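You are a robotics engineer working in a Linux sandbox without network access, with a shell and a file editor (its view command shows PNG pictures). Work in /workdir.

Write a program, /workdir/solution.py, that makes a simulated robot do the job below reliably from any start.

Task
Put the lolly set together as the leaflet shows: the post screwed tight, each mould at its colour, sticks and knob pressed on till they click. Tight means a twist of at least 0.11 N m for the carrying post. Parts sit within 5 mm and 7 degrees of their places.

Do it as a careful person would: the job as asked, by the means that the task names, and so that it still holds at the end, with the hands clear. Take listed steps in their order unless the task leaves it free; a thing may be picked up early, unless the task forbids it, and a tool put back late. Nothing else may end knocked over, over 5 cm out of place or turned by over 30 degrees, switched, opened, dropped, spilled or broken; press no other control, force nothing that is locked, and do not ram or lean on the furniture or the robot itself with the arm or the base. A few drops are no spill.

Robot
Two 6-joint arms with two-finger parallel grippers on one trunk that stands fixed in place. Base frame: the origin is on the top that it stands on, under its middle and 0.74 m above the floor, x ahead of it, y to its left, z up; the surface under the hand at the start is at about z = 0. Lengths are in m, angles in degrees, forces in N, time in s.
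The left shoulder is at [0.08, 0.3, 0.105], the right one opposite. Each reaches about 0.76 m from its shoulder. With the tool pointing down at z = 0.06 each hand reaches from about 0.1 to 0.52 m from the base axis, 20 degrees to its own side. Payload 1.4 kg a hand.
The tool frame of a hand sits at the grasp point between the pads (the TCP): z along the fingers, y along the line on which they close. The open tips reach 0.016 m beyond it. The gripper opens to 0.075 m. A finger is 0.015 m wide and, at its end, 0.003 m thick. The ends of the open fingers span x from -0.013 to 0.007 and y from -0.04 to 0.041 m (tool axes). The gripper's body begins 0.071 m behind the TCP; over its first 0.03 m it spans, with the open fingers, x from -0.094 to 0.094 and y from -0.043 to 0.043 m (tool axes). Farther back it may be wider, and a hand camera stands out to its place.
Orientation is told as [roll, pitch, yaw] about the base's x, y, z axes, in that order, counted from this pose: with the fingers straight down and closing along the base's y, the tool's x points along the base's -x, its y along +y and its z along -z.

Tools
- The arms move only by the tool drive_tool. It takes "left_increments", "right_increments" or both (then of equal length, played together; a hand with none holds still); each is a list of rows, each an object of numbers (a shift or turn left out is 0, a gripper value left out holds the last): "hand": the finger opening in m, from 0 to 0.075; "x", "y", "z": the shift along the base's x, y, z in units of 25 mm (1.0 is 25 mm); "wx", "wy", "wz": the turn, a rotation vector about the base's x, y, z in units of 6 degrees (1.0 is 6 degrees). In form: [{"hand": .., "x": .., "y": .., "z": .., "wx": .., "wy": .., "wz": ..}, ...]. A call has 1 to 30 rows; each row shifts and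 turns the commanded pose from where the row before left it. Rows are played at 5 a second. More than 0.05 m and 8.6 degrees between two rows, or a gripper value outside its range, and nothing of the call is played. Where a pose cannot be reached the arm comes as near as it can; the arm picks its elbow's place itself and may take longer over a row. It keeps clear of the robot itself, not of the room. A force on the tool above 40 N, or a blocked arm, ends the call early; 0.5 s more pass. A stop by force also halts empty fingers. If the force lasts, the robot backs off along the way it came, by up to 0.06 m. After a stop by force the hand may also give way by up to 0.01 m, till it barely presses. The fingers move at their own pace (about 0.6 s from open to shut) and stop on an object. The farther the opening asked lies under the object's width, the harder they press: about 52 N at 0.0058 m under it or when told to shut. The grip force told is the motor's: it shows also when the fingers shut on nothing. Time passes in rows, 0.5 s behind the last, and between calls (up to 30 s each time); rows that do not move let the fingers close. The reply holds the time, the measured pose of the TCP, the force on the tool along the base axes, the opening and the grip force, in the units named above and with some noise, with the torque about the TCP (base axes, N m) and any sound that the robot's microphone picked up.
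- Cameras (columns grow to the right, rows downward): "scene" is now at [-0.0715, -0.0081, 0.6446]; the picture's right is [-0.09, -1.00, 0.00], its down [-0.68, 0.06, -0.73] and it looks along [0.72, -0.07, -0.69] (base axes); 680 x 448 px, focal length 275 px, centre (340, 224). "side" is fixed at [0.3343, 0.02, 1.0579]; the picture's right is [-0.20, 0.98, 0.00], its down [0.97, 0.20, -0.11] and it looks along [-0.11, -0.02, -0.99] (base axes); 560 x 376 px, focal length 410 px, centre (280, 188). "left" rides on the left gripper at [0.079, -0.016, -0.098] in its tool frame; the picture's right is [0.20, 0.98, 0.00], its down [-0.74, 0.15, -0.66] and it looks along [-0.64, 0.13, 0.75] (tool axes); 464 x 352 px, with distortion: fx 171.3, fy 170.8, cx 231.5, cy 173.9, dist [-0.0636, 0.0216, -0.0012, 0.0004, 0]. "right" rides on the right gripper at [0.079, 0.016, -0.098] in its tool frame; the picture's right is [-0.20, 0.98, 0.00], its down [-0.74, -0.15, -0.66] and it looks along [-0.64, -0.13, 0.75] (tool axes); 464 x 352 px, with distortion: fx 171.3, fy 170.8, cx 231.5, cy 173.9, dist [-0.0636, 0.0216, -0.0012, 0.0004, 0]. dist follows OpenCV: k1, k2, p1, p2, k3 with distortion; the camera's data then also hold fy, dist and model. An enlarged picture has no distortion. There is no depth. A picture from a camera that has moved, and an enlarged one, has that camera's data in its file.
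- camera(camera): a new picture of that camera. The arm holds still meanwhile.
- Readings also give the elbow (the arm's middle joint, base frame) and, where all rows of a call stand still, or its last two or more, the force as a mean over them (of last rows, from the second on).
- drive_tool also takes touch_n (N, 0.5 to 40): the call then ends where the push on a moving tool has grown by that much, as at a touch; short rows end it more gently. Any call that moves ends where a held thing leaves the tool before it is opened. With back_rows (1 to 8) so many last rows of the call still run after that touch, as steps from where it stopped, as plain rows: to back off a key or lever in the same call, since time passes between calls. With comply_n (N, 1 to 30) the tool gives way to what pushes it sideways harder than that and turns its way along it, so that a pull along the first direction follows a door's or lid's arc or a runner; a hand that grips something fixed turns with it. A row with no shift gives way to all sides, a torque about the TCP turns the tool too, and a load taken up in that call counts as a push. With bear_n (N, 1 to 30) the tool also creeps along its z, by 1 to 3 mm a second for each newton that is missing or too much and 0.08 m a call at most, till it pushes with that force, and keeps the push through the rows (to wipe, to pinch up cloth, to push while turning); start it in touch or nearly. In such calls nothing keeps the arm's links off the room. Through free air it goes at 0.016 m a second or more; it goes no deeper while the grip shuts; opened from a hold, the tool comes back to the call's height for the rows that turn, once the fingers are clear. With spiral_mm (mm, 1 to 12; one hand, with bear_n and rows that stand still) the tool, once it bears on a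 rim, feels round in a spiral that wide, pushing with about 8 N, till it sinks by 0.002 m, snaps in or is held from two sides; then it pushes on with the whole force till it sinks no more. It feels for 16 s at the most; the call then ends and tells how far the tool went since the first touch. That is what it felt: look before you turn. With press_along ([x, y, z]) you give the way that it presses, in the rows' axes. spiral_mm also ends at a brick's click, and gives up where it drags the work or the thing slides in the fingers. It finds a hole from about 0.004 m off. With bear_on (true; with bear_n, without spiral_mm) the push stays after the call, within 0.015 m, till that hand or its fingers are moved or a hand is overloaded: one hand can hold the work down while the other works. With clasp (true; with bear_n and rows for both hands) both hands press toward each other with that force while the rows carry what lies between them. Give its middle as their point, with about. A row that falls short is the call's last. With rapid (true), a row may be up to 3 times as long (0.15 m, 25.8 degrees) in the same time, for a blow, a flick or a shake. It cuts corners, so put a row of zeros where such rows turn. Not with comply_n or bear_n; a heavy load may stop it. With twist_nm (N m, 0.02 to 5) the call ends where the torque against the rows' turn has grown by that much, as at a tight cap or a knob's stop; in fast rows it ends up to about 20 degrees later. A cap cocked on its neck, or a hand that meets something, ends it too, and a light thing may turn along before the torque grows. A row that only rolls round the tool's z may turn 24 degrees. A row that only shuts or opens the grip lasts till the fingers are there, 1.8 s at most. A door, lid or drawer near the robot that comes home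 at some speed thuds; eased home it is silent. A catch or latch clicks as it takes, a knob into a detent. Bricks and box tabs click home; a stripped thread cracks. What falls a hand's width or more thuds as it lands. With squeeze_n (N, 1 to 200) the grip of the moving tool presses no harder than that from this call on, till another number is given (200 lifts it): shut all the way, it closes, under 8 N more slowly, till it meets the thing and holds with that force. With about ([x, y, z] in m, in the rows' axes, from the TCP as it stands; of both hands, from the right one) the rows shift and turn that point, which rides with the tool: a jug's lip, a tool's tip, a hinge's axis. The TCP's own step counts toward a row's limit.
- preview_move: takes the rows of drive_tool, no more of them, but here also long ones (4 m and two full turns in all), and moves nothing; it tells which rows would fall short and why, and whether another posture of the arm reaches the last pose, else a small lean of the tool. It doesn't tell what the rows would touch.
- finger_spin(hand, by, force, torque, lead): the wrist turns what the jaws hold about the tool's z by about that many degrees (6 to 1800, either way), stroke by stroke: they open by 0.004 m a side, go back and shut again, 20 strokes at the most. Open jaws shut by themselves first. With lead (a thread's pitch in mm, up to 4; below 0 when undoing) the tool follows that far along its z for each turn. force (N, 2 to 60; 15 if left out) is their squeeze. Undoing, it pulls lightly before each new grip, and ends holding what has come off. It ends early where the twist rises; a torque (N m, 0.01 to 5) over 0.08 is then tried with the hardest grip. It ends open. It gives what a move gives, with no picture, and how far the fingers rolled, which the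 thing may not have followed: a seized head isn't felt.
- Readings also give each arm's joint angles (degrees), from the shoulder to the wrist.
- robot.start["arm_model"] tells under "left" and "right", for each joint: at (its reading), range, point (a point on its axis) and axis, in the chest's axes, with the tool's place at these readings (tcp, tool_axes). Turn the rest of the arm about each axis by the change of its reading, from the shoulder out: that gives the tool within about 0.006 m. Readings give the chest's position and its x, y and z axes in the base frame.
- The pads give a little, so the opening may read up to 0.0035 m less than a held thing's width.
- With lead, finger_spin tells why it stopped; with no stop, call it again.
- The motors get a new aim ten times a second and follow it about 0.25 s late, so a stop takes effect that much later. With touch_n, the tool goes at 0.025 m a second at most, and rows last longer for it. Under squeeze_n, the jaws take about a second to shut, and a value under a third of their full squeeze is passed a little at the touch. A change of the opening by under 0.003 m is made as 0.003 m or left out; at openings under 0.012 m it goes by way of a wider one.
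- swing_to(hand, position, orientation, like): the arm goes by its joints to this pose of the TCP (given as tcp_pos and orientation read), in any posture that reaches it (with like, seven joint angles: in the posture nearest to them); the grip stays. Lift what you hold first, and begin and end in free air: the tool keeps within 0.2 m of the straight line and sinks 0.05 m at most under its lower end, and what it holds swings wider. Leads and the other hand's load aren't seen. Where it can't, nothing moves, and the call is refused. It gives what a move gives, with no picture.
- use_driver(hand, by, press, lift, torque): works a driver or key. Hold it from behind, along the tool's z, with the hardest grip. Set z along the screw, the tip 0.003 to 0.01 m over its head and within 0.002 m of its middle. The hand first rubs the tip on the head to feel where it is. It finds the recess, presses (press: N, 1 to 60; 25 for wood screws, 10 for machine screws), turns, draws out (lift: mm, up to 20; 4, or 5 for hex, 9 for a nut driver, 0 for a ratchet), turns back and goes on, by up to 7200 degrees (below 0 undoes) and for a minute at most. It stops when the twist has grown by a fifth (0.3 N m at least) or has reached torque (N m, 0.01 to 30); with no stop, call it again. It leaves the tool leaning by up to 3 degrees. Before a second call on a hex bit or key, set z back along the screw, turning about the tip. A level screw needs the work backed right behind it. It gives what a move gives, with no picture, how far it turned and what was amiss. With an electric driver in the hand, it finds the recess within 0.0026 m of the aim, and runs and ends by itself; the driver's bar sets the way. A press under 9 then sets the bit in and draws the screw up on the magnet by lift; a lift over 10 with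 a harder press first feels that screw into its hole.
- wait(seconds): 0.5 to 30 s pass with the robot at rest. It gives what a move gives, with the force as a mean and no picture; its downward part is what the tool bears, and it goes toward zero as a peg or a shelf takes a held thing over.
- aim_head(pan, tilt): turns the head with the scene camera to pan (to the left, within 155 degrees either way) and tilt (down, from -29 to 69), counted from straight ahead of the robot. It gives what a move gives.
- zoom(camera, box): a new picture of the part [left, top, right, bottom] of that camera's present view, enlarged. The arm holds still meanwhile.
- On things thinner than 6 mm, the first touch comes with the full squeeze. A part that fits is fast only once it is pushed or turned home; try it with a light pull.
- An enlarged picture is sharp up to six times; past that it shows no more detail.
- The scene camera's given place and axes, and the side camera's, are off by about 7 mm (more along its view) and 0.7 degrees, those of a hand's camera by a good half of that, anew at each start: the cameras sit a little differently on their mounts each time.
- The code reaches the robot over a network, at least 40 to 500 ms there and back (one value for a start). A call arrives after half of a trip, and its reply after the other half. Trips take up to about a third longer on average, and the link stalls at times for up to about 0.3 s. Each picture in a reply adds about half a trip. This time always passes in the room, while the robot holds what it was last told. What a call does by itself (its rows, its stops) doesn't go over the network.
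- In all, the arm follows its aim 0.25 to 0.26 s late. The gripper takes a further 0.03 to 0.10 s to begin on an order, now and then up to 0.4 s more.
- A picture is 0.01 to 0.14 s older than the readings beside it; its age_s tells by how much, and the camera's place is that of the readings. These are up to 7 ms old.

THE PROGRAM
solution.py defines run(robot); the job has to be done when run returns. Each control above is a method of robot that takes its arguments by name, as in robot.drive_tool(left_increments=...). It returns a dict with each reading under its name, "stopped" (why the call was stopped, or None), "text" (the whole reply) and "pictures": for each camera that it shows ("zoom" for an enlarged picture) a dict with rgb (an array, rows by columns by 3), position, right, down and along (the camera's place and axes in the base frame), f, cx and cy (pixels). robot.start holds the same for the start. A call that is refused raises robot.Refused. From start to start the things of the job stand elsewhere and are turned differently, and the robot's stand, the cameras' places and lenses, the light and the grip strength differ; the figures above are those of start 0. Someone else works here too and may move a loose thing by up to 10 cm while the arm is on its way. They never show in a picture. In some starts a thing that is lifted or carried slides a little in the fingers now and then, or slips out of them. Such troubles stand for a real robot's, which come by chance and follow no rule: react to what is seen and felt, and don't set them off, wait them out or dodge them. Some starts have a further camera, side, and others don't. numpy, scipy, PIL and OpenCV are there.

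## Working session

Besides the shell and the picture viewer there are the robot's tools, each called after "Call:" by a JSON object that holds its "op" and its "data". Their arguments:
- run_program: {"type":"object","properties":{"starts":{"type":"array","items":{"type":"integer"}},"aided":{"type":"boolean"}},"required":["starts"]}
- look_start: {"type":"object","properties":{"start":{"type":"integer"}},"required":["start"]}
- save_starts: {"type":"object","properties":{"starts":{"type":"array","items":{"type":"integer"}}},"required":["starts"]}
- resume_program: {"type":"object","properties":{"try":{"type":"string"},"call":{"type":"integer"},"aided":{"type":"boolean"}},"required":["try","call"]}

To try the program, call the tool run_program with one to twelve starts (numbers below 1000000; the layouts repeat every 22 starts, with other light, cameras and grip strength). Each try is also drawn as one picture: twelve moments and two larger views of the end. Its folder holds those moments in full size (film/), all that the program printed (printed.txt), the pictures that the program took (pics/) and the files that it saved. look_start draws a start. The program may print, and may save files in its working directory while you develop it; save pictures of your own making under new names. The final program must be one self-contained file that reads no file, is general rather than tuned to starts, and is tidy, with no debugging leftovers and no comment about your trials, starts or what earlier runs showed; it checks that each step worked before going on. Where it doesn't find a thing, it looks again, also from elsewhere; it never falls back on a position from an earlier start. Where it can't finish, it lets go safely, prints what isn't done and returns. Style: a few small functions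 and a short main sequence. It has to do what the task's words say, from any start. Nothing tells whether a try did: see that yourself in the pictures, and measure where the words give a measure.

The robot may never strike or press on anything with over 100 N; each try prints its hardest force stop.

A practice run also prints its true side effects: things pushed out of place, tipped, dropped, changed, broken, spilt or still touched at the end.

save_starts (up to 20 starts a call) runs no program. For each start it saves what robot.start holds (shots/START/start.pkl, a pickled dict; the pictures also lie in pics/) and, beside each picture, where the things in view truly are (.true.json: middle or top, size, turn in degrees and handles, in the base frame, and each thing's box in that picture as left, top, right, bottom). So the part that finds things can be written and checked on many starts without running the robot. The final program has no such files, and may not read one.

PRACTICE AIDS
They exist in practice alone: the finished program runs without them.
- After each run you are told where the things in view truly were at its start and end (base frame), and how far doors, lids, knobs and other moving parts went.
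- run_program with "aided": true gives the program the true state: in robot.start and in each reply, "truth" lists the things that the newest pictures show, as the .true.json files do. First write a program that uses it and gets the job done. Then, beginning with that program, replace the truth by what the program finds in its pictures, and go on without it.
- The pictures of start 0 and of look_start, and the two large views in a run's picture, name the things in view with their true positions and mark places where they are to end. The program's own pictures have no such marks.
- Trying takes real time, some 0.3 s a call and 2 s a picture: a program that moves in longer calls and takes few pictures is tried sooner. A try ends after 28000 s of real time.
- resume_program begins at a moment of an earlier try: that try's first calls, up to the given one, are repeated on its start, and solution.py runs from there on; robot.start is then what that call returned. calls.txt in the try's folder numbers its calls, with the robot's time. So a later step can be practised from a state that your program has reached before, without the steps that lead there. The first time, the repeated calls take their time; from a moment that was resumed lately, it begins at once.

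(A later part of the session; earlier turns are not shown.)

```bash
cd /workdir && cat src/survey.py src/calibrate.py
```

```text
# ---------------------------------------------------------------- finding the things

TABLE = box((0.08, 0.5), (-0.48, 0.44), (0, 0.1))
YAWS = [turn("z", yaw) for yaw in range(0, 360, 15)]


class Head:
    """The scene camera, which stays as it is aimed."""

    def __init__(self, robot):
        self.robot, self.fix, self.white = robot, np.eye(4), 1.0
        robot.aim_head(pan=0, tilt=55)
        self.lens = robot.camera(camera="scene")["pictures"]["scene"]
        self.white = white_of(self.look(TABLE, 0).rgb)

    def look(self, points, border=0.15):
        box_ = zoom_box(self.lens, self.fix @ camera_frame(self.lens), points, border)
        picture = self.robot.zoom(camera="scene", box=box_)["pictures"]["zoom"]
        return View(picture, self.fix @ camera_frame(picture), self.white)

    def level_on(self, stand):
        """Set the camera's frame right so that the stand lies flat on the table, and give the stand's pose."""
        seen = fit([self.look(apply(stand, STAND.corners))], STAND, "white", stand, (20, 20, 20, 1.5, 1.5, 2)).at
        flat = shift(*seen[:2, 3]) @ turn("z", yaw_of(seen))
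        self.fix = flat @ inv(seen) @ self.fix
        return flat


def on_table(point):
    return bool(np.all(np.abs(point[:2] - TABLE[:, :2].mean(0)) < np.ptp(TABLE[:, :2], axis=0) / 2 + 0.06))


def stand_guesses(view):
    """Poses at which the deck's pattern of pockets shows, with the labels' colours the right way round."""
    x, y = np.meshgrid(np.arange(-116, 117, 2), np.arange(-76, 77, 2), indexing="ij")
    holes = sum((np.abs(x - a) < 22) & (np.abs(y - b) < 13) for a, b in POCKETS.values())
    pattern = ((np.abs(x) < 110) & (np.abs(y) < 70) & (holes == 0)).astype(np.float32)
    x, y = np.meshgrid(*[np.arange(-0.36, 0.36, 0.002)] * 2, indexing="ij")
    found = []
    for yaw in range(0, 180, 4):
        frame = shift(0.3) @ turn("z", yaw)
        top = sample(view.likeness("white"), view.project(apply(frame, np.dstack([x, y, 0 * x + DECK / 1000]))))
        _, score, _, (j, i) = cv2.minMaxLoc(cv2.matchTemplate(top, pattern - pattern.mean(), cv2.TM_CCOEFF))
        found.append((score, frame @ shift(x[i, j] + 0.116, y[i, j] + 0.076)))

    def labelled(at):
        spots = {colour: box(a + np.arange(-12, 13, 6), b * 61 / ROW + np.arange(-4, 5, 2), [DECK]) / 1000
                 for colour, (a, b) in POCKETS.items()}
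        return sum(sample(view.likeness(colour), view.project(apply(at, points))[None]).mean()
                   for colour, points in spots.items())

    return [max(at, at @ turn("z", 180), key=labelled) for _, at in sorted(found, key=lambda item: -item[0])[:3]]


def silhouette(view, shape, at, corner, size):
    """The pixels, in a square of the view, of what shows of a shape above the rack that it may hang in."""
    mask = np.zeros((size, size), np.uint8)
    for piece in shape.pieces[:2] if shape is STICK and tilt_of(at) < 20 else shape.pieces:
        outline = cv2.convexHull(np.round((view.project(apply(at, piece)) - corner) * 8).astype(np.int32))
        cv2.fillConvexPoly(mask, outline, 1, shift=3)
    return mask


def centred(view, pixel, shape, at):
    """The pose, shifted on its level till the shape's middle is seen at the pixel."""
    middle = apply(at, shape.centre)
    return pose(view.on_level(pixel, middle[2]) - middle) @ at


def coloured_guesses(view, name, things):
    """Poses at which a part covers a patch of its colour that no other thing explains, the best covers first."""
    kind, found, coloured = kind_of(name), [], (view.likeness(COLOURS[name]) > 0.5).astype(np.uint8)
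    for other, at in things.items():
        if other != name and COLOURS[other] == COLOURS[name]:
            taken = silhouette(view, SHAPES[other], at, 0, view.size[0])[:view.size[1]]
            coloured[cv2.dilate(taken, np.ones((3, 3))) > 0] = 0
    count, labels, stats, middles = cv2.connectedComponentsWithStats(coloured)
    for k in range(1, count):
        place = view.on_level(middles[k], 0.04)
        scale = view.f / np.linalg.norm(place - view.frame[:3, 3])
        if not on_table(place) or not 3.5e-4 < stats[k, cv2.CC_STAT_AREA] / scale ** 2 < 0.012:
            continue
        size = int(3 * kind.shape.radius * scale)
        corner = np.round(middles[k] - size / 2).astype(int)
        patch = np.pad(labels == k, size)[corner[1] + size:corner[1] + 2 * size, corner[0] + size:corner[0] + 2 * size]
        for rest in [shift(z=kind.slots[0][2, 3])] + kind.rests:
            for yaw in YAWS[:len(YAWS) // 2 if rest[2, 2] ** 2 > 0.99 else None]:
                at = centred(view, middles[k], kind.shape, yaw @ rest)
                off = np.argwhere(silhouette(view, kind.shape, at, corner, size)).mean(0)[::-1] + corner - middles[k]
                at = centred(view, middles[k] - off, kind.shape, at)
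                mask = silhouette(view, kind.shape, at, corner, size) > 0
                found.append(((mask & patch).sum() / (mask | patch).sum(), at))
    return [at for _, at in sorted(found, key=lambda item: -item[0])]


def knob_guesses(view):
    """Poses at which the knob's ball fills a pale circle."""
    radius = 0.017 * view.f / np.linalg.norm(view.on_level(view.middle, 0.04) - view.frame[:3, 3])
    circles = cv2.HoughCircles(np.clip(view.rgb.min(2), 0, 255).astype(np.uint8), cv2.HOUGH_GRADIENT, 1, radius, param1=50,
                               param2=8, minRadius=int(0.7 * radius), maxRadius=int(1.4 * radius) + 1)
    pixels = [p[:2] for p in (circles[0] if circles is not None else [])
              if on_table(view.on_level(p[:2], 0.04)) and view.likeness("white")[int(p[1]), int(p[0])] > 0.4]
    upright, lying = KINDS["knob"].rests
    return [centred(view, pixel, KNOB, at) for pixel in pixels[:10]
            for at in [upright, raised(upright, DECK / 1000)] + [yaw @ lying for yaw in YAWS[::2]]]


def rack_guesses(things, rack):
    """Poses at which the parts that stand upright are in the rack's slots, the best filled first."""
    parts = [(at, kind_of(name)) for name, at in things.items()
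             if name in SEATS and kind_of(name).rack == rack and abs(at[2, 3] - kind_of(name).slots[0][2, 3]) < 0.008]

    def gaps(guess):
        return [min(np.linalg.norm((guess @ slot - at)[:2, 3]) for slot in kind.slots) for at, kind in parts]

    guesses = [shift(*at[:2, 3], slot[2, 3]) @ turn("z", yaw_of(at) + flip) @ inv(slot)
               for at, kind in parts if kind.copies == 2 for slot in kind.slots for flip in (0, 180)]
    return sorted(guesses, key=lambda guess: np.minimum(gaps(guess), 0.02).sum())


def guesses_for(cell, view, name):
    things = cell.things
    if name == "stand":
        return stand_guesses(view)
    if name not in SEATS:
        return rack_guesses(things, name)[:6]
    known = [seat_of(name, things)] if SEATS[name][0] in things else []
    if name == "knob":
        return known + cell.slots(name) + knob_guesses(view)
    return known + coloured_guesses(view, name, things)[:10]


def fit_thing(cell, view, name, at, slack, search=0.008):
    """Fit a thing in a view, leaving out what the other things and the robot hide of it."""
    view.blockers = in_the_way(cell.bodies(name, at), view.frame[:3, 3], SHAPES[name], at)
    return fit([view], SHAPES[name], COLOURS[name], at, slack, pose(apply(at, SHAPES[name].centre)), search)


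def in_the_way(bodies, eye, shape, at):
    """Those of the bodies that may hide a part of the shape from the eye."""
    sight = apply(at, shape.centre) - eye
    near = []
    for other, place in bodies:
        middle = apply(place, other.centre) - eye
        share = np.clip(middle @ sight / (sight @ sight), 0, 1)
        if np.linalg.norm(middle - share * sight) < other.radius + share * shape.radius:
            near.append((other, place, 0.0015 if other in (FINGER, PALM) else 0.0))
    return near


def apart(a, b, shape):
    return np.linalg.norm(apply(a, shape.centre) - apply(b, shape.centre))


def locate(cell, camera, wide, name):
    """Search a wide view for a thing and check the best guesses in a close one. Gives its pose, or None."""
    shape = SHAPES[name]
    resting, leaning = (10, 10, 0.3, 0.3, 0.3, 12), (20, 20, 20, 20, 20, 20)
    fits = sorted((fit_thing(cell, wide, name, at, resting, 0.008 if name in SEATS else 0.02)
                   for at in guesses_for(cell, wide, name)), key=Fit.merit, reverse=True)
    for _ in range(3):
        if not fits:
            return None
        near = [found.at for found in fits if apart(found.at, fits[0].at, shape) < 0.05][:8]
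        fits = [found for found in fits if apart(found.at, fits[0].at, shape) >= 0.05]
        close = camera.look(apply(near[0], shape.corners), 0.3)
        best = max((fit_thing(cell, close, name, at, resting, 0.005) for at in near), key=Fit.merit)
        if best.share < 0.65 and name in SEATS:
            best = max([best] + [fit_thing(cell, close, name, at, leaning) for at in near], key=Fit.merit)
        if best.share > (0.45 if COLOURS[name] else 0.6) and best.count > 25:
            return best.at
    return None


def look_around(cell, name):
    """Search for a thing with the hands' cameras."""
    for arm, (x, y) in itertools.product(cell.arms, [(0.3, 0.3), (0.3, 0.05), (0.15, 0.15), (0.2, 0.42)]):
        spot = np.array([x, y * np.sign(arm.base[1, 3]), 0.03])
        for q in viewpoints(arm, cell.room(arm), spot, 1) if arm.calibrated and not arm.holds else []:
            travel(cell, arm, q)
            arm.settle(arm.tool(q), 0.004)
            found = locate(cell, arm, arm.look(spot + box(*[(-0.15, 0.15)] * 2, [0])), name)
            if found is not None:
                return found
    raise Trouble("the %s is nowhere to be seen" % name)


def still_there(cell, view, name):
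    at = cell.things[name]
    found = fit_thing(cell, view, name, at, (3, 3, 1, 1, 1, 3), 0.0)
    return found.hidden() or found.share > 0.5 and apart(found.at, at, SHAPES[name]) < 0.004


def find_stand(cell, wide):
    at = locate(cell, cell.head, wide, "stand")
    at = look_around(cell, "stand") if at is None else at
    if not any(arm.calibrated for arm in cell.arms):
        at = cell.head.level_on(at)
    cell.place("stand", at)


def survey(cell):
    """Park the arms and bring the places of all things up to date."""
    for arm in cell.arms:
        park(cell, arm)
    find_stand(cell, cell.head.look(TABLE, 0))
    if cell.seated:
        close = cell.head.look(apply(cell.things["stand"], box((-0.11, 0.11), (-0.07, 0.07), (0, 0.2))), 0)
        cell.seated = [name for name in cell.seated if still_there(cell, close, name)]
    wide, held = cell.head.look(TABLE, 0), [arm.holds for arm in cell.arms]
    names = [name for name in ORDER if name != "knob"] + ["low rack", "tall rack", "knob"]
    lost = [name for name in names if name not in cell.seated + held
            and not (name in cell.things and still_there(cell, wide, name))]
    earlier = {name: cell.things.pop(name) for name in lost if name in cell.things}
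    for name in lost:
        at = locate(cell, cell.head, wide, name)
        at = earlier.get(name) if at is None and name not in SEATS else at
        if at is not None:
            cell.things[name] = at

# ---------------------------------------------------------------- measuring the arms' errors on the stand


def aimed(eye, target, roll, above):
    """A camera frame at the eye that shows the target so many degrees above its middle."""
    ahead = unit(target - eye)
    right = unit(np.cross(ahead, UP))
    return pose(eye, np.c_[right, np.cross(ahead, right), ahead]) @ turn("z", roll) @ turn("x", -above)


def viewpoints(arm, room, centre, count):
    """Postures, as unlike as may be, from which the hand's camera sees a spot on the table."""
    random, found = np.random.default_rng(1), []
    home = np.degrees(np.arctan2(*(arm.base[:3, 3] - centre)[1::-1]))
    hand = hand_points(arm.side, 0.075)
    for _ in range(6000):
        around, above, far, roll, aside = random.uniform((-90, 20, 0.2, 120, -30), (90, 75, 0.38, 240, 30))
        eye = centre + apply(turn("z", home + around) @ turn("y", -above), (far, 0, 0))
        q = arm.solve(aimed(eye, centre, roll, 22) @ turn("y", aside) @ inv(arm.mount), 8)
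        if q is not None and arm.tool(q)[2, 3] > 0.18 and room.clearance(q, hand, 0.06) >= 0.06:
            found.append(q)
            if len(found) == 6 * count:
                break
    if not found:
        return []
    chosen = [min(found, key=lambda q: np.abs(q[4:]).sum())]
    while len(chosen) < count:
        chosen.append(max(found, key=lambda q: np.linalg.norm((chosen - q) * (1.5, 1.5, 1.5, 1, 1, 0.6), axis=1).min()))
    tour = [chosen.pop(0)]
    while chosen:
        tour.append(chosen.pop(int(np.argmin(np.abs(chosen - tour[-1]).max(1)))))
    return tour


def sight_stand(view, stand, wide):
    """The stand's fit in a view whose camera may be well off."""
    best = None
    for nod, roll in [(0, 0)] + [(n, r) for n in (-5, 0, 5, 10, -10) for r in (0, -5, 5)] * wide:
        askew = view.frame @ shift(y=0.1, z=-0.1) @ turn("x", nod) @ turn("z", roll) @ shift(y=-0.1, z=0.1) @ inv(view.frame)
        found = fit([view], STAND, "white", askew @ stand, (40, 40, 40, 6, 6, 6), search=0.04 if wide else 0.015, reach=0.012)
        if best is None or found.count > best.count:
            best = found
        if best.share > 0.85:
            break
    return best


def adjust(arm, sights, stand):
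    """Set the arm's errors so that all its sights of the stand agree with where that is."""
    top = shift(z=DECK / 1000)

    def misses(errors):
        arm.set_errors(errors)
        rows = [(errors - ERRORS) / ERROR_SPREAD]
        for q, seen in sights:
            miss = step_between(stand @ top, arm.eye(q) @ seen @ top)
            miss = np.r_[miss[:3] * 1000, np.degrees(miss[3:]) * 5] / 0.6
            rows.append(miss / (1 + miss @ miss / 30) ** 0.25)
        return np.concatenate(rows)

    arm.set_errors(least_squares(misses, arm.errors).x)


def calibrate(cell, arm):
    """Measure an arm's errors from views of the stand, which has to stay where it is meanwhile."""
    sights, stand = [], cell.things["stand"]
    room, hand = cell.room(arm), hand_points(arm.side, 0.075)
    arm.set_errors(ERRORS)
    for posture in viewpoints(arm, room, apply(stand, STAND.centre), 12):
        room.travel(posture, hand, 0.05)
        arm.settle(arm.tool(posture), 0.01)
        picture, q = arm.snap(apply(stand, STAND.corners), 0.1 if len(sights) > 1 else 0.6)
        if not sights:
            arm.white = white_of(picture["rgb"])
        view = View(picture, arm.eye(q), arm.white)
        found = sight_stand(view, stand, len(sights) < 2)
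        if found.share > 0.6 and found.count > 150:
            sights.append((q, inv(view.frame) @ found.at))
            adjust(arm, sights, stand)
    room.travel(arm.park, hand, 0.05)
    if len(sights) < 7 or not still_there(cell, cell.head.look(apply(stand, STAND.corners)), "stand"):
        arm.set_errors(ERRORS)
        raise Trouble("the %s hand's camera did not find the stand where it was" % arm.side)
    arm.calibrated = True
```

```bash
cd /workdir && cat src/plan.py
```

```text
# ---------------------------------------------------------------- choosing grips and places


@functools.lru_cache(maxsize=None)
def both_openings(side, width):
    return thinned(np.vstack([hand_points(side, width), hand_points(side, width + PLAY)]), 0.002)


def rate(room, tool, width, lift, push=0, spare=1):
    """What it costs to come down on a pose, work the fingers, push and go up again; None if it cannot be done.

    With spare, room is kept for things to turn out a little differently."""
    arm, postures, gap = room.arm, [], 0.012
    for height in (0, lift, lift / 4, lift / 2):
        postures.append(arm.solve(raised(tool, height), 2 + 4 * spare))
        if postures[-1] is None:
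            return None
    if push and margin(postures[0] + push * arm.levers(postures[0]) * GIVE) < 1 + 2 * spare:
        return None
    for q in postures:
        gap = room.clearance(q, both_openings(arm.side, round(width, 4)), gap)
        if gap < 0.001 + 0.0025 * spare:
            return None
    return (0.012 - gap) * 150 + max(0, 15 - min(map(margin, postures))) / 12 + (postures[0][4] / 60) ** 2


def best_hold(room, kind, grip, at, skew=0, **manner):
    """Cost and pose, in the part's frame, of the best way to use a grip on a part at a pose; None if there is none.

    A part that lies loose may be met askew: it turns to the fingers as they close."""
    found = []
    for hold in grip.tools:
        tool = at @ hold
        tool = pose(tool[:3, 3], turn("z", skew) @ tool)
        if skew and kind.shape.distance(apply(inv(at) @ tool, hand_points("left", grip.width + PLAY))).min() < 0.001:
            continue
        cost = rate(room, tool, grip.width, kind.lift_at(at), **manner) if abs(tool[2, 1]) < 0.5 else None
        found += [] if cost is None else [(cost, inv(at) @ tool)]
    return min(found, key=lambda item: item[0], default=None)


def pressing(kind, grip):
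    """The push that a grip is to give at the seat: none if it is too flat for that."""
    return kind.push if tilt_of(grip.tools[0] @ DOWN) < 58 else 0


Option = collections.namedtuple("Option", "cost arm grip hold")


def options(cell, name, at, things, seat=False):
    """All ways to hold a part at a pose, the cheapest first."""
    kind, found = kind_of(name), []
    for skews in [(0,), (-12, 12, -24, 24)] if tilt_of(at) > 30 else [(0,)]:
        for arm in cell.arms:
            room = Room(arm, things, [name])
            for grip, skew in itertools.product(kind.grips, skews):
                best = best_hold(room, kind, grip, at, skew, push=pressing(kind, grip) * seat)
                found += [Option(grip.cost + best[0] + abs(skew) / 30, arm, grip, best[1])] if best else []
        if found:
            break
    return sorted(found, key=lambda option: option.cost)


def fastening_options(cell, name, things):
    kind = kind_of(name)
    return [option for option in options(cell, name, seat_of(name, things), things, seat=True)
            if pressing(kind, option.grip) == kind.push]


def best_match(choices, name, at, things, seat=False, spare=1):
    """The cheapest of the ways to hold a part that also serves at another pose, with the cost of both; or None."""
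    kind, best = kind_of(name), None
    rooms = {arm: Room(arm, things, [name]) for arm in {option.arm for option in choices}}
    for option in choices:
        if best and option.cost >= best.cost:
            break
        there = best_hold(rooms[option.arm], kind, option.grip, at, push=pressing(kind, option.grip) * seat, spare=spare)
        if there and (not best or option.cost + there[0] < best.cost):
            best = option._replace(cost=option.cost + there[0])
    return best


def to_seat(cell, name, choices, things):
    """The same for the part's seat, where a flat grip calls for a second one to fasten it."""
    best = best_match(choices, name, seat_of(name, things), things, seat=True)
    if best and pressing(kind_of(name), best.grip) < kind_of(name).push:
        return next((best._replace(cost=best.cost + second.cost) for second in fastening_options(cell, name, things)), None)
    return best


def waystations(cell, name):
    """Poses at which a part can be set down on its way: free slots of its rack and free spots on the table."""
    kind, room = kind_of(name), cell.room(cell.arms[0], name)
    spots = sorted(itertools.product(np.arange(0.14, 0.44, 0.04), np.arange(-0.4, 0.41, 0.04)),
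                   key=lambda spot: np.hypot(spot[0] - 0.26, (abs(spot[1]) - 0.06) / 2))
    clear = ring(0.075, 0.04)
    spots = [spot for spot in spots if room.gap(clear + (*spot, 0), 0.012) >= 0.012 and room.gap(clear * (0, 0, 1) + (*spot, 0), 0.03) >= 0.03]
    lying = [centred_on(spot, kind.shape, yaw @ rest) for spot in spots[:10] for rest in kind.rests[:2]
             for yaw in YAWS[:None if tilt_of(rest) else len(YAWS) // kind.copies:2]]
    return lying + cell.slots(name) if kind.shape is MOULD else cell.slots(name) + lying


def centred_on(spot, shape, at):
    return shift(*(spot - apply(at, shape.centre)[:2])) @ at


def best_waystation(cell, name, choices, **manner):
    """A waystation that one of the ways to hold a part serves, and from which it can go on to its seat if there is any."""
    onward = options(cell, name, seat_of(name, cell.things), cell.things, seat=True)
    found = []
    for at in waystations(cell, name):
        option = best_match(choices, name, at, cell.things, **manner)
        if option:
            then = best_match(onward, name, at, cell.things)
            found.append((option.cost + (then.cost if then else 50), at, option))
            if sum(cost < 50 for cost, _, _ in found) == 6:
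                break
    if not found:
        raise Trouble("there is no way to take the %s anywhere" % name)
    if min(cost for cost, _, _ in found) < 50:
        return min(found, key=lambda item: item[0])[1:]
    return max(found[::len(found) // 8 + 1], key=lambda item: len(options(cell, name, item[1], cell.things)))[1:]

# ---------------------------------------------------------------- where to carry the stand

CARRY_LIFT = 0.016


class Floor:
    """The poses, on a grid about its present one, that the stand can be carried to just above the table."""

    def __init__(self, cell):
        stand = cell.things["stand"]
        axes = [np.r_[np.arange(now, low, -0.01)[:0:-1], np.arange(now, max(high, now + 0.001), 0.01)]
                for now, low, high in ((stand[0, 3], 0.13, 0.42), (stand[1, 3], -0.2, 0.2))]
        self.nodes = np.stack(np.meshgrid(*axes, yaw_of(stand) + np.arange(0, 360, 7.5), indexing="ij"), -1)
        index = np.arange(self.nodes.size // 3).reshape(self.nodes.shape[:3])
        self.nodes = self.nodes.reshape(-1, 3)
        self.gaps, start = self.measure(cell), self.nearest(stand)
        toll = np.where(self.gaps < min(0.004, self.gaps[start]), np.inf, 1 + 30 * np.clip(1 - self.gaps / 0.025, 0, 1) ** 3)
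        links = []
        for step in itertools.product((0, 1, -1), repeat=3):
            ends = np.roll(np.pad(index, ((1, 1), (1, 1), (0, 0)), constant_values=-1), step, (0, 1, 2))[1:-1, 1:-1]
            a, b = index[ends >= 0], ends[ends >= 0]
            links.append(np.c_[np.linalg.norm(step) * (toll[a] + toll[b] - 1 + 1e-9) if any(step) else toll[a], a, b])
        links = np.vstack(links)
        links = links[np.isfinite(links[:, 0])]
        graph = coo_matrix((links[:, 0], links[:, 1:].T.astype(int)), (index.size, index.size))
        self.costs, self.before = dijkstra(graph, indices=start, return_predecessors=True)

    def measure(self, cell):
        """The gap between the stand and all else at each pose."""
        bodies = [(SHAPES[name], at) for name, at in cell.things.items() if name not in ["stand"] + cell.seated]
        bodies += [(POLE, np.eye(4)), (LEAFLET, np.eye(4))] + [(FOOT, arm.foot) for arm in cell.arms]
        free = np.ones((600, 600), np.uint8)
        for shape, at in bodies:
            for piece in shape.pieces:
                cv2.fillConvexPoly(free, cv2.convexHull(np.round(apply(at, piece)[:, :2] * 500 + (150, 300)).astype(np.int32)), 0)
        room = cv2.distanceTransform(free, cv2.DIST_L2, cv2.DIST_MASK_PRECISE) / 500
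        corners = oblong(0.22, 0.14, 0)
        outline = np.vstack([corners] + [along(a, b, 0.01) for a, b in zip(corners, np.roll(corners, 1, 0))]) @ (1, 1j, 0)
        points = (self.nodes[:, :2] @ (1, 1j))[:, None] + np.exp(1j * np.radians(self.nodes[:, 2:])) * outline
        return room[np.round(points.imag * 500 + 300).astype(int), np.round(points.real * 500 + 150).astype(int)].min(1)

    def pose(self, node):
        return shift(*self.nodes[node, :2]) @ turn("z", self.nodes[node, 2])

    def distances(self, at):
        return np.hypot(np.linalg.norm(self.nodes[:, :2] - at[:2, 3], axis=1), wrap(self.nodes[:, 2] - yaw_of(at)) / 750)

    def nearest(self, at):
        return int(np.argmin(self.distances(at)))

    def path(self, goal):
        nodes = [int(np.argmin(self.distances(goal) + np.where(np.isfinite(self.costs), 0, 9)))]
        while self.before[nodes[0]] >= 0:
            nodes.insert(0, self.before[nodes[0]])
        return [self.pose(node) for node in nodes]

    def stations(self, arm, side, count):
        """Poses, not too alike, at which a long side of the stand faces the arm at a handy distance."""
        to_arm = (arm.base[:2, 3] - self.nodes[:, :2]) @ (1, 1j)
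        askew = wrap(np.degrees(np.angle(to_arm)) - self.nodes[:, 2] - 90 * side)
        scores = ((askew / 40) ** 2 + ((np.abs(to_arm) - 0.39) / 0.08) ** 2 + self.costs / 200
                  + np.clip(1 - self.gaps / 0.025, 0, 1))
        while count and np.isfinite(scores.min()):
            at = self.pose(np.argmin(scores))
            scores[self.distances(at) < 0.035] = np.inf
            count -= 1
            yield at


def stays_clear(option, at, stand):
    """Whether the hand that holds a part at a pose keeps out of the stand and all that it may carry."""
    points = apply(inv(stand) @ at @ option.hold, both_openings(option.arm.side, option.grip.width))
    return not (np.abs(points) < (0.115, 0.075, 0.14)).all(1).any()


def step_cost(cell, picks, stand, bound):
    """What it costs to put the parts on if the stand is at a pose, as far as that is less than the bound."""
    things, total = cell.with_stand_at(stand), 0.0
    for name, choices in picks.items():
        choices = [option for option in choices if stays_clear(option, things[name], stand)]
        best = to_seat(cell, name, choices, things)
        detours = fastening_options(cell, name, things) if choices and not best else []
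        total += best.cost if best else min((option.cost + (9 if option.arm is choices[0].arm else 17) for option in detours), default=50)
        things[name] = seat_of(name, things)
        if total >= bound:
            break
    return total


def best_station(cell, names):
    """Where the stand is best for putting on these parts of one row; None if that is where it is."""
    things = {name: at for name, at in cell.things.items() if name not in ["stand"] + cell.seated}
    picks = {name: options(cell, name, things.pop(name), things) for name in names}
    best, bound = None, step_cost(cell, picks, cell.things["stand"], np.inf) - 3
    if bound > 1.5 * len(names):
        floor, side = Floor(cell), np.sign(seat_on_stand(names[0])[1, 3])
        arms = sorted(cell.arms, key=lambda arm: sum(np.linalg.norm((cell.things[name] - arm.base)[:2, 3]) for name in names))
        for at in itertools.chain(floor.stations(arms[0], side, 10), floor.stations(arms[1], side, 3)):
            cost = step_cost(cell, picks, at, bound)
            if cost < bound:
                best, bound = at, cost - 0.3
    return best


def longest_stroke(cell, path):
    """The way to hold the knob in which an arm can carry the stand farthest along a path, and the poses up to there."""
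    knob, best = seat_on_stand("knob"), (0, 0, None)
    for arm in cell.arms:
        room = cell.room(arm, "knob")
        for grip in [grip for grip in KINDS["knob"].grips if grip.cost < 0.7]:
            for hold in grip.tools:
                count, least = 0, 20
                for at in path:
                    postures = [arm.solve(raised(at @ knob @ hold, height), 7) for height in (0, KINDS["knob"].lift)]
                    if any(q is None for q in postures):
                        break
                    count, least = count + 1, min(least, *map(margin, postures))
                merit = (count, least / 10 - grip.cost)
                if merit > best[:2] and rate(room, path[0] @ knob @ hold, grip.width, KINDS["knob"].lift) is not None:
                    best = merit + (Option(0, arm, grip, hold),)
    if best[0] < 2:
        raise Trouble("no arm can carry the stand on")
    return best[2], path[:best[0]]
```

```bash
cd /workdir && cat src/skills.py src/devkit.py src/expkit.py src/exp10.py src/exp11.py pl1.py
```

```text
# ---------------------------------------------------------------- handling the parts


class Cell:
    """The robot's arms, where the things are believed to be, and which parts are in their seats."""

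    def __init__(self, robot):
        self.robot, self.things, self.seated = robot, {}, []
        self.arms = [Arm(robot, "left"), Arm(robot, "right")]
        self.arms[0].other, self.arms[1].other = self.arms[::-1]

    def room(self, arm, *without):
        return Room(arm, self.things, without + (arm.holds,))

    def place_stand(self, at):
        motion = at @ inv(self.things["stand"])
        for name in ["stand"] + self.seated:
            self.things[name] = motion @ self.things[name]


def travel(cell, arm, q):
    """Bring the arm, with what it holds, to a posture."""
    points = hand_points(arm.side, arm.width())
    if arm.holds:
        points = np.vstack([points, apply(arm.held, SHAPES[arm.holds].skin)])
    cell.room(arm).travel(q, points)


def park(cell, arm):
    if np.abs(arm.aim - arm.park).max() > 3:
        travel(cell, arm, arm.park)


def in_the_way(bodies, eye, shape, at):
    """Those of the bodies that may hide a part of the shape from the eye."""
    sight = apply(at, shape.centre) - eye
    near = []
    for other, place in bodies:
        middle = apply(place, other.centre) - eye
        share = np.clip(middle @ sight / (sight @ sight), 0, 1)
        if np.linalg.norm(middle - share * sight) < other.radius + share * shape.radius:
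            near.append((other, place, 0.0015 if other in (FINGER, PALM, CAMERA) else 0.0))
    return near


def view_of(cell, arm, name, at):
    """A close view of a thing from the hand's camera, which knows what stands in its way."""
    view = arm.look(apply(at, SHAPES[name].corners), 0.03 if name == "stand" else 0.2)
    bodies = [(SHAPES[other], arm.tool() @ arm.held if other == arm.holds else place)
              for other, place in cell.things.items() if other != name]
    bodies += [(shape, arm.tool() @ place) for shape, place in hand_parts(arm.side, arm.width())[:3]]
    view.blockers = in_the_way(bodies, view.frame[:3, 3], SHAPES[name], at)
    return view


def sight(cell, arm, name, slack, search=0.008):
    """Look where a thing exactly is, and note it."""
    at, shape = cell.things[name], SHAPES[name]
    view, pivot, found = view_of(cell, arm, name, at), pose(apply(at, shape.centre)), None
    for yaw in (0, -7, 7, -14, 14):
        other = fit([view], shape, COLOURS[name], pivot @ turn("z", yaw) @ inv(pivot) @ at, slack, pivot, search)
        found = other if found is None or other.share > found.share + 0.1 else found
        if found.share > 0.75:
            break
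    if found.share < 0.4 or found.count < 25:
        raise Trouble("the %s is not where it was" % name)
    if name == "stand":
        cell.place_stand(found.at)
    else:
        cell.things[name] = found.at


def sight_held(cell, arm):
    """Look how the part lies in the fingers."""
    tool = arm.tool()
    at, shape = tool @ arm.held, SHAPES[arm.holds]
    found = fit([view_of(cell, arm, arm.holds, at)], shape, COLOURS[arm.holds], at, (2, 0.5, 2, 0.7, 3, 0.7), tool, 0.005)
    if found.share < 0.4 or found.count < 25:
        raise Trouble("the %s has shifted in the fingers" % arm.holds)
    arm.held = inv(tool) @ found.at


def reach_for(cell, arm, name, grip, hold):
    """Come down on a part and close the fingers on it."""
    kind = kind_of(name)
    park(cell, arm.other)
    arm.grip(grip.width + PLAY)
    above = raised(cell.things[name] @ hold, kind.lift)
    travel(cell, arm, arm.need(above))
    arm.settle(above, 0.004)
    sight(cell, arm, name, (5, 5, 1.5, 1.5, 1.5, 6))
    tool = cell.things[name] @ hold
    arm.slide(raised(tool, kind.lift), shake=1)
    arm.slide(tool, shake=0.8)
    arm.settle(tool, 0.0015)
    arm.grip(0)
    if abs(arm.width() - grip.width + 0.001) > 0.004:
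        raise Trouble("the fingers missed the %s" % name)
    arm.holds, arm.held = name, inv(hold)


def pick(cell, arm, name, grip, hold):
    reach_for(cell, arm, name, grip, hold)
    above = raised(arm.tool(arm.aim), kind_of(name).lift)
    arm.slide(above, shake=0.7)
    arm.settle(above, 0.004)
    sight_held(cell, arm)


def let_go(cell, arm):
    """Open the fingers and rise off the part."""
    name, tool = arm.holds, arm.tool()
    cell.things[name], arm.holds = tool @ arm.held, None
    arm.play([arm.joints()] * 3, push=0)
    arm.grip(arm.width() + PLAY)
    arm.slide(raised(tool, kind_of(name).lift), shake=0.5)


def insert(cell, arm, seat):
    """Bring the held part over its seat, aim by eye and lower it in."""
    name, kind = arm.holds, kind_of(arm.holds)
    host = SEATS[name][0]
    spin = inv(seat_of(name, cell.things)) @ seat

    def tool(height):
        return raised(seat_of(name, cell.things) @ spin, height) @ inv(arm.held)

    travel(cell, arm, arm.need(tool(kind.lift)))
    arm.settle(tool(kind.lift), 0.002)
    sight_held(cell, arm)
    sight(cell, arm, host, (4, 4, 1, 0.2, 0.2, 2) if host == "stand" else (1.5, 1.5, 0.5, 1, 1, 2))
    arm.slide(tool(kind.lift), shake=1)
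    arm.slide(tool(kind.entry + 0.007), shake=1)
    arm.settle(tool(kind.entry + 0.007), 0.0008)
    arm.slide(tool(kind.entry - 0.006), pace=0.002, shake=0.8)
    arm.slide(tool(0), pace=0.003, shake=0.8)
    return tool(0)


def press_home(arm, tool):
    """Push straight down, harder and harder, till the held part clicks."""
    arm.clicked = False
    for push in range(4, 33, 4):
        arm.slide(tool, shake=0.6, push=push)
        if arm.clicked:
            break
    arm.slide(tool, shake=0.5, push=0)
    return arm.clicked

# ---- dev only
import pickle,time,builtins,os
np.set_printoptions(precision=2,suppress=True,linewidth=220)
_LOG=open('log.txt','w');_T={'t':0,'n':0,'pics':0}
def log(*a): _LOG.write('%6.1f #%d '%(_T['t'],_T['n'])+' '.join(str(x) for x in a)+'\n');_LOG.flush()
def P(t): return '(%.1f %.1f %.1f y%.1f t%.1f)'%(*t[:3,3]*1000,yaw_of(t),tilt_of(t))
def D(a,b): d=step_between(a,b);return '[%.1f %.1f %.1f | %.1f %.1f %.1f]'%(*d[:3]*1000,*np.degrees(d[3:]))
TRUTH={}
def true_name(n): return {'lolly stand':'stand','carrying post':'post','ball knob':'knob','tall drainer':'tall rack','low drainer':'low rack'}.get(n,n.replace(' lolly',''))
def true_pose(t):
    n=true_name(t['name']);c=pose(t['centre'])@turn('z',t['yaw'])
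    if 'stick' in n: return c@turn('x',t['tilt'] if t['tilt']>45 else 0)@shift(z=.0085)
    if n=='knob': return c@shift(z=-.0225)
    return c@shift(z=-t['size'][2]/2)
def note_truth(r):
    for t in r.get('truth') or []:
        if true_name(t['name']) in SHAPES: TRUTH[true_name(t['name'])]=true_pose(t);TRUTH['raw '+true_name(t['name'])]=t
class Spy:
    def __init__(s,robot): s.robot,s.start,s.Refused=robot,robot.start,robot.Refused;note_truth(robot.start)
    def __getattr__(s,k):
        def call(**kw):
            r=getattr(s.robot,k)(**kw);_T['n']+=1;_T['t']=r.get('time',_T['t']);note_truth(r)
            extra={a:b for a,b in r.items() if not a.startswith(('left_','right_','chest','head','left joints','right joints','taken','stop')) and 'times;' not in a and a not in('text','time','pictures','truth','stopped')}
            if k!='preview_move' and (r.get('stopped') or extra): log('  REPLY',k,r.get('stopped'),extra)
            return r
        return call
def overlay(view,items,k=1):
    im=np.ascontiguousarray(np.clip(view.rgb,0,255).astype('u1')[:,:,::-1])
    if k>1: im=cv2.resize(im,None,fx=k,fy=k,interpolation=cv2.INTER_CUBIC)
    for shape,at,col in items:
        for p in visible_edges(view,shape,at)[2]: cv2.circle(im,tuple(np.round(((p+.5)*k-.5)*16).astype(int)),10,col,-1,cv2.LINE_AA,4)
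    return im
def save(tag,im):
    _T['pics']+=1;cv2.imwrite('d%03d_%s.jpg'%(_T['pics'],tag.replace(' ','_')),im,[1,88]);return _T['pics']
def tool_at(p,yaw=0,tilt=0): return pose(p)@turn('z',yaw)@turn('y',-tilt)@DOWN
def st(a): r=a.reply;return 'F%s M%s dq%s w%.1f'%(np.array(r.get(a.side+'_mean force',r[a.side+'_wrist_force'])),np.array(r[a.side+'_moment']),inverse(a.base,a.order)-a.joints(),a.width()*1000)
def raw(n): t=TRUTH['raw '+n];return t['centre'],t['yaw'],t['tilt']
_fit=fit;TAG=['']
def fit(views,shape,colour,guess,slack,pivot=None,search=0.0,reach=0.004):
    f=_fit(views,shape,colour,guess,slack,pivot,search,reach)
    if TAG[0]:
        n=save(TAG[0],overlay(views[0],[(shape,guess,(255,0,0)),(shape,f.at,(0,0,255))],2));c=pose(shape.centre)
        tr=TRUTH.get(TAG[0].replace('held ',''))
        log('fit',TAG[0],'pic',n,'share %.2f n %d'%(f.share,f.count),'moved',D(guess@c,f.at@c),'vs truth',D(tr@c,f.at@c) if tr is not None else '')
        pickle.dump(dict(rgb=views[0].rgb.astype('f2'),f=views[0].f,middle=views[0].middle,frame=views[0].frame,tag=TAG[0],guess=guess,at=f.at,truth=tr,slack=slack,pivot=pivot,search=search,
            blockers=[([k for k,v in globals().items() if v is b[0]][0],)+b[1:] for b in views[0].blockers]),open('v%03d.pkl'%n,'wb'))
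    return f
def tagged(fn,tag):
    def g(*a,**k):
        TAG[0]=tag(*a)
        try: return fn(*a,**k)
        finally: TAG[0]=''
    return g
sight=tagged(sight,lambda c,a,n,*r:n);sight_held=tagged(sight_held,lambda c,a:'held '+a.holds)
_follow=Arm.follow
def follow(s,tools,**k):
    _follow(s,tools,**k);log('  slid',s.side[0],'z%.0f'%(tools[-1][2,3]*1000),D(tools[-1],s.tool()),st(s),'push %.0f'%s.push)
Arm.follow=follow
_route=Room.route
def route(s,*a):
    t=time.time();w=_route(s,*a);log('route',s.arm.side[0],len(w),'%.1fs'%(time.time()-t),w[-1].round());return w
Room.route=route
def begin(robot):
    cell=Cell(Spy(robot))
    for a in cell.arms:
        sg=1 if a.side=='left' else -1
        a.slide(tool_at((.38,sg*.29,.2),0,25),pace=.012);a.swing(a.need(tool_at((.3,sg*.29,.28),0,35)));a.swing(a.park)
    cell.robot.aim_head(pan=0,tilt=55);cell.robot.camera(camera='scene')
    cell.things={k:v for k,v in TRUTH.items() if k in SHAPES}
    return cell
def move(cell,name,arms):
    t=time.time();kind=kind_of(name);p=best_transfer([cell.room(a,name) for a in arms],kind,cell.things[name],seat_of(name,cell.things))
    if p is None: log('NO PLAN',name);return
    cost,arm,grip,hold,seat=p;log('PLAN',name,arm.side,'cost %.1f'%cost,'tilt %.0f'%tilt_of(hold@DOWN),'w',grip.width,'%.1fs'%(time.time()-t))
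    pick(cell,arm,name,grip,hold);return arm,insert(cell,arm,seat)
def run(robot):
    try: job(robot)
    except Trouble as e: log('TROUBLE',e)
def job(robot):
    cell=begin(robot);L,R=cell.arms;things=cell.things
    for a in cell.arms: log(calibrate(a,things),a.errors)
    arm,T=move(cell,'post',[R]);log(raw('post'),raw('stand'))
    axis=pose(apply(things['stand'],(0,0,0)));mid=yaw_of(turn('z',np.degrees(np.arctan2(*(axis-R.base)[1::-1,3]))))
    T=R.tool();y0=yaw_of(T@DOWN);at=lambda y:axis@turn('z',y-y0)@inv(axis)@T;y=y0;end=mid-45;tight=False
    for k in range(16):
        R.slide(at(y),shake=.6,push=5)
        while y>end+1:
            y=max(end,y-(30 if k<10 else 10));R.follow([at(y+3),at(y)],pace=.007)
            if R.reply['right_moment'][2]>.25: tight=True;break
        if tight: break
        R.play([R.aim]*3,push=0);R.grip(.044);R.follow([at(a) for a in np.arange(end+10,end+91,10)],pace=.012);y=end+90
        T=raised(T,-.00037);R.settle(at(y),.002);R.grip(0)
    R.drive([{}]*3);log('tight',k,y,st(R));R.held=inv(R.tool())@seat_of('post',things);let_go(cell,R);cell.seated.append('post')
    R.settle(R.tool(R.aim),.004);sight(cell,R,'stand',(4,4,1,.2,.2,5));log(TRUTH['raw post'])
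    for name,a in (('knob',R),('yellow mould',L),('orange mould',L),('red mould',L),('green mould',L),('blue mould',L),('purple mould',L)):
        r=move(cell,name,[a])
        if r is None: continue
        if kind_of(name).push_fit: log('click',press_home(*r))
        let_go(cell,a);cell.seated.append(name);a.settle(a.tool(a.aim),.004);sight(cell,a,name,(2,2,2,2,2,3));log(raw(name))
    for name in [n for n in cell.seated if 'mould' in n]:
        name=name.replace('mould','stick');r=move(cell,name,[R,L])
        if r is None: continue
        a=r[0];log('click',press_home(*r));let_go(cell,a);cell.seated.append(name);a.settle(a.tool(a.aim),.004);sight(cell,a,name,(2,2,2,2,2,3));log(raw(name))
def move(cell,name,arms):
    t=time.time();kind=kind_of(name);p=best_transfer([cell.room(a,name) for a in arms],kind,cell.things[name],seat_of(name,cell.things))
    if p is None: log('NO PLAN',name);return
    cost,arm,grip,hold,seat=p;log('PLAN',name,arm.side,'cost %.1f'%cost,'tilt %.0f'%tilt_of(hold@DOWN),'w',grip.width,'%.1fs'%(time.time()-t))
    pick(cell,arm,name,grip,hold);return arm,insert(cell,arm,seat)
def run(robot):
    try: job(robot)
    except Trouble as e: log('TROUBLE',e)
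def peek(cell,*names):
    cell.robot.camera(camera='scene');log('  TRUE',*[raw(n) for n in names])
def job(robot):
    cell=begin(robot);L,R=cell.arms;things=cell.things
    carry=abs(yaw_of(things['stand'])+148)<2
    log(calibrate(R,things),R.errors)
    arm,T=move(cell,'post',[R]);log(raw('post'),raw('stand'))
    axis=pose(apply(things['stand'],(0,0,0)));mid=yaw_of(turn('z',np.degrees(np.arctan2(*(axis-R.base)[1::-1,3]))))
    T=R.tool();y0=yaw_of(T@DOWN);at=lambda y:axis@turn('z',y-y0)@inv(axis)@T;y=y0;end=mid-45;tight=False
    for k in range(16):
        R.slide(at(y),shake=.6,push=5)
        while y>end+1:
            y=max(end,y-(30 if k<10 else 10));R.follow([at(y+3),at(y)],pace=.007)
            if R.reply['right_moment'][2]>.25: tight=True;break
        if tight: break
        R.play([R.aim]*3,push=0);R.grip(.044);R.follow([at(a) for a in np.arange(end+10,end+91,10)],pace=.012);y=end+90
        T=raised(T,-.00037);R.settle(at(y),.002);R.grip(0)
    R.drive([{}]*3);log('tight',k,y,st(R));peek(cell,'post','stand')
    if not carry:
        R.play([R.aim]*3,push=0);R.grip(.044);R.follow([at(a) for a in np.linspace(y,y+90 if y<end+10 else y+45,6)],pace=.012);y=y+90 if y<end+10 else y+45
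        R.settle(at(y),.002);R.grip(0)
        for push in (0,5,10,16,24):
            R.slide(at(y),shake=.4,push=push)
            for j in range(5):
                y-=2+push/8;R.follow([at(y)],pace=.002);R.drive([{}]*3);log('twist',push,'%.0f'%y,st(R))
            peek(cell,'post','stand')
        R.play([R.aim]*3,push=0);R.grip(.05);return
    R.held=inv(R.tool())@seat_of('post',things);let_go(cell,R);cell.seated.append('post')
    R.settle(R.tool(R.aim),.004);sight(cell,R,'stand',(4,4,1,.2,.2,5))
    arm,T=move(cell,'knob',[R]);log('click',press_home(arm,T));peek(cell,'knob','post','stand')
    T=R.tool();R.settle(T,.01);R.drive([{}]*4);log('rest',st(R))
    for h in (3,6,10,15,20):
        R.slide(raised(T,h/1000),pace=.002,shake=.6);R.drive([{}]*4);log('lift',h,st(R));peek(cell,'knob','stand')
    T=raised(T,.02);R.slide(T,shake=.8,push=-2.5);R.drive([{}]*4);log('ff',st(R));peek(cell,'knob','stand')
    axis=pose(apply(things['stand'],(0,0,0)));at=lambda y,dx=0:shift(dx)@axis@turn('z',y)@inv(axis)@T
    R.slide(at(0,-.12),pace=.008,shake=.5);peek(cell,'knob','post','stand')
    R.follow([at(y,-.12) for y in (15,30,45,60)],pace=.008,shake=.5);peek(cell,'knob','post','stand')
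    R.follow([at(y,-.12) for y in (45,30,15,0,-15,-30)],pace=.012,shake=.5);peek(cell,'knob','post','stand')
    T=raised(T,-.02);R.slide(at(-30,-.12),pace=.003,shake=.5,push=0);peek(cell,'knob','post','stand')
    R.follow([at(y,-.12) for y in (-40,-50)],pace=.008,shake=.5);peek(cell,'knob','post','stand')
    R.grip(.06);R.slide(raised(R.tool(),.05));peek(cell,'knob','post','stand')
from dev import *
from lay import truth,load
import numpy as np,cv2,time,sys,types
g=lib('kin','fit','things','arm','room','grips','cell','survey','calibrate','plan');globals().update(g)
src=open('src/devkit.py').read();exec(src[src.index('def true_name'):src.index('def note_truth')])
def P(t): return '(%.0f %.0f y%.0f t%.0f)'%(*t[:2,3]*1000,yaw_of(t),tilt_of(t))
def make(s):
    cell=Cell(types.SimpleNamespace(start=load(s)));T={}
    for k in (s,s+22):
        try: T.update({true_name(n):true_pose(t) for n,t in truth(k).items() if true_name(n) in SHAPES})
        except FileNotFoundError: pass
    if 'low rack' not in T:
        L=[n for n in T if 'mould' in n and T[n][2,3]>.003];G=rack_guesses({n:T[n] for n in L},'low rack')[0];T['low rack']=G
    cell.things=T;return cell
def sim(s):
    cell=make(s);out=[];t0=time.time()
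    for step in STEPS:
        step=[n for n in step if n in cell.things]
        if len(step)>1:
            goal=best_station(cell,step)
            if goal is not None:
                fl=Floor(cell);path=fl.path(goal);n=0;gap=min(fl.gaps[fl.nearest(p)] for p in path[1:])
                while len(path)>1: o,part=longest_stroke(cell,path);path=path[len(part)-1:];n+=1
                cell.place('stand',goal);out.append('| %s %dx g%.0f:'%(P(goal),n,gap*1000))
        for name in step:
            for k in range(4):
                ch=options(cell,name,cell.things[name],cell.things);seat=seat_of(name,cell.things);o=to_seat(cell,name,ch,cell.things)
                if o: break
                at,o=best_waystation(cell,name,ch);cell.things[name]=at;out.append('via%s%s'%(P(at),o.arm.side[0]))
            else: out.append('FAIL')
            out.append('%s:%s%.0f/%.1f'%(name[0]+name.split()[-1][0],o.arm.side[0],tilt_of(o.hold@DOWN),o.cost))
            cell.things[name]=seat;cell.seated.append(name)
    print(s,'%.0fs'%(time.time()-t0),' '.join(out),flush=True)
if __name__=='__main__':
    for s in map(int,sys.argv[1:]):
        try: sim(s)
        except Trouble as e: print(s,'TROUBLE',e)
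```

View /workdir/start0/pics/000_scene.png

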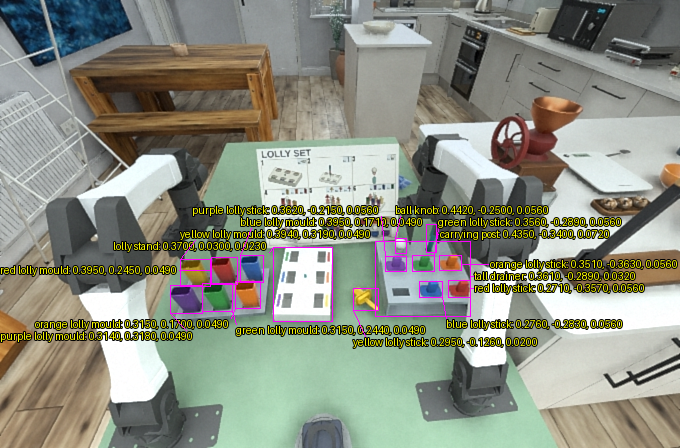

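```bash
cd /workdir && ls runs | tail -8; cat runs/017_start*/log.txt 2>/dev/null | head -5; ls runs/016* | head; grep -h -v "slid\|route" runs/016_start*/log.txt | cut -c1-200 | head -70
```

```text
013_start9
014_start1
015_start16
016_start16
017_start16
018_start1
018_start16
018_start9
   2.0 #1   slid l z200 [1.6 1.8 -0.5 | -0.3 0.7 -0.2] F[ 2.4 -0.1  2.2] M[-0.02  0.06 -0.04] dq[-0.54 -0.98  1.03 -0.76 -0.58 -0.59] w75.1 push 0
   8.9 #4   slid r z200 [1.6 0.3 -0.6 | 0.1 0.7 0.1] F[ 1.5 -1.2  1.8] M[0.02 0.05 0.  ] dq[ 0.03 -0.99  1.02 -0.74  0.16  0.11] w75.1 push 0
  15.1 #8 route l 1 0.0s [-57.   4.  85.  70.   0.   5.]
  24.0 #11 route l 1 0.0s [-33. -28. 112.  66.  30.  31.]
  29.6 #14 route l 1 0.0s [-27.   8.  70.  78.  13.  61.]
calls.txt
d001_post.jpg
d002_held_post.jpg
d003_held_post.jpg
d004_stand.jpg
d005_stand.jpg
film
film.png
log.txt
pics
 103.4 #46 [0.6  1.59 1.39 0.7  0.83 1.12 0.82 0.72 0.7  1.41 0.66 0.74] [-0.2   0.15 -0.4   1.65  0.09  0.17  0.04  0.02  0.28 -1.08  5.07  0.61  7.77 -0.3   0.22  0.05  7.65  1.73 -1.57  0.25 -0.58]
 196.4 #86 [1.52 0.63 1.15 0.62 1.52 1.3  1.24 0.85 0.99 1.69 0.62 0.65] [ 0.19  0.02  0.52 -0.58  0.93  4.21  0.04  0.04  0.29 -0.87 -1.59 -3.91  4.15  0.03 -0.05  0.1   0.04 -2.69 -0.5  -0.05 -0.83]
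 196.4 #86 PLAN post right cost 1.1 tilt 35 w 0.024 0.1s
 204.2 #90 fit post pic 1 share 0.91 n 118 moved [2.6 -0.6 -1.5 | -0.0 -0.3 -2.3] vs truth [2.6 -0.6 -1.5 | -0.0 -0.3 -2.3]
 230.7 #100 fit held post pic 2 share 0.92 n 131 moved [-1.2 -0.3 -0.6 | -0.5 1.5 0.0] vs truth [1.4 -0.4 -1.7 | -0.5 1.5 -2.4]
 243.8 #106 fit held post pic 3 share 0.92 n 132 moved [0.2 -0.1 0.4 | 0.4 -0.3 -0.0] vs truth [2.0 2.5 -2.3 | 0.4 -0.3 -2.9]
 243.8 #107 fit stand pic 4 share 1.00 n 262 moved [0.0 0.3 0.4 | 0.0 -0.0 -0.1] vs truth [0.0 0.3 0.4 | 0.0 -0.0 -0.1]
 267.4 #115 ([0.333, -0.008, 0.106], -56.0, 0) ([0.333, -0.008, 0.023], -148.0, 0)
 599.0 #245 tight 12 41.94419548706256 F[ 0.54 -0.95  4.06] M[ 0.02 -0.03  0.3 ] dq[0.04 0.8  2.11 2.18 0.76 1.82] w23.5
 608.6 #250 fit stand pic 5 share 0.32 n 89 moved [1.8 -1.5 0.0 | 0.0 0.0 1.4] vs truth [4.8 2.8 0.4 | 0.0 -0.0 8.3]
```

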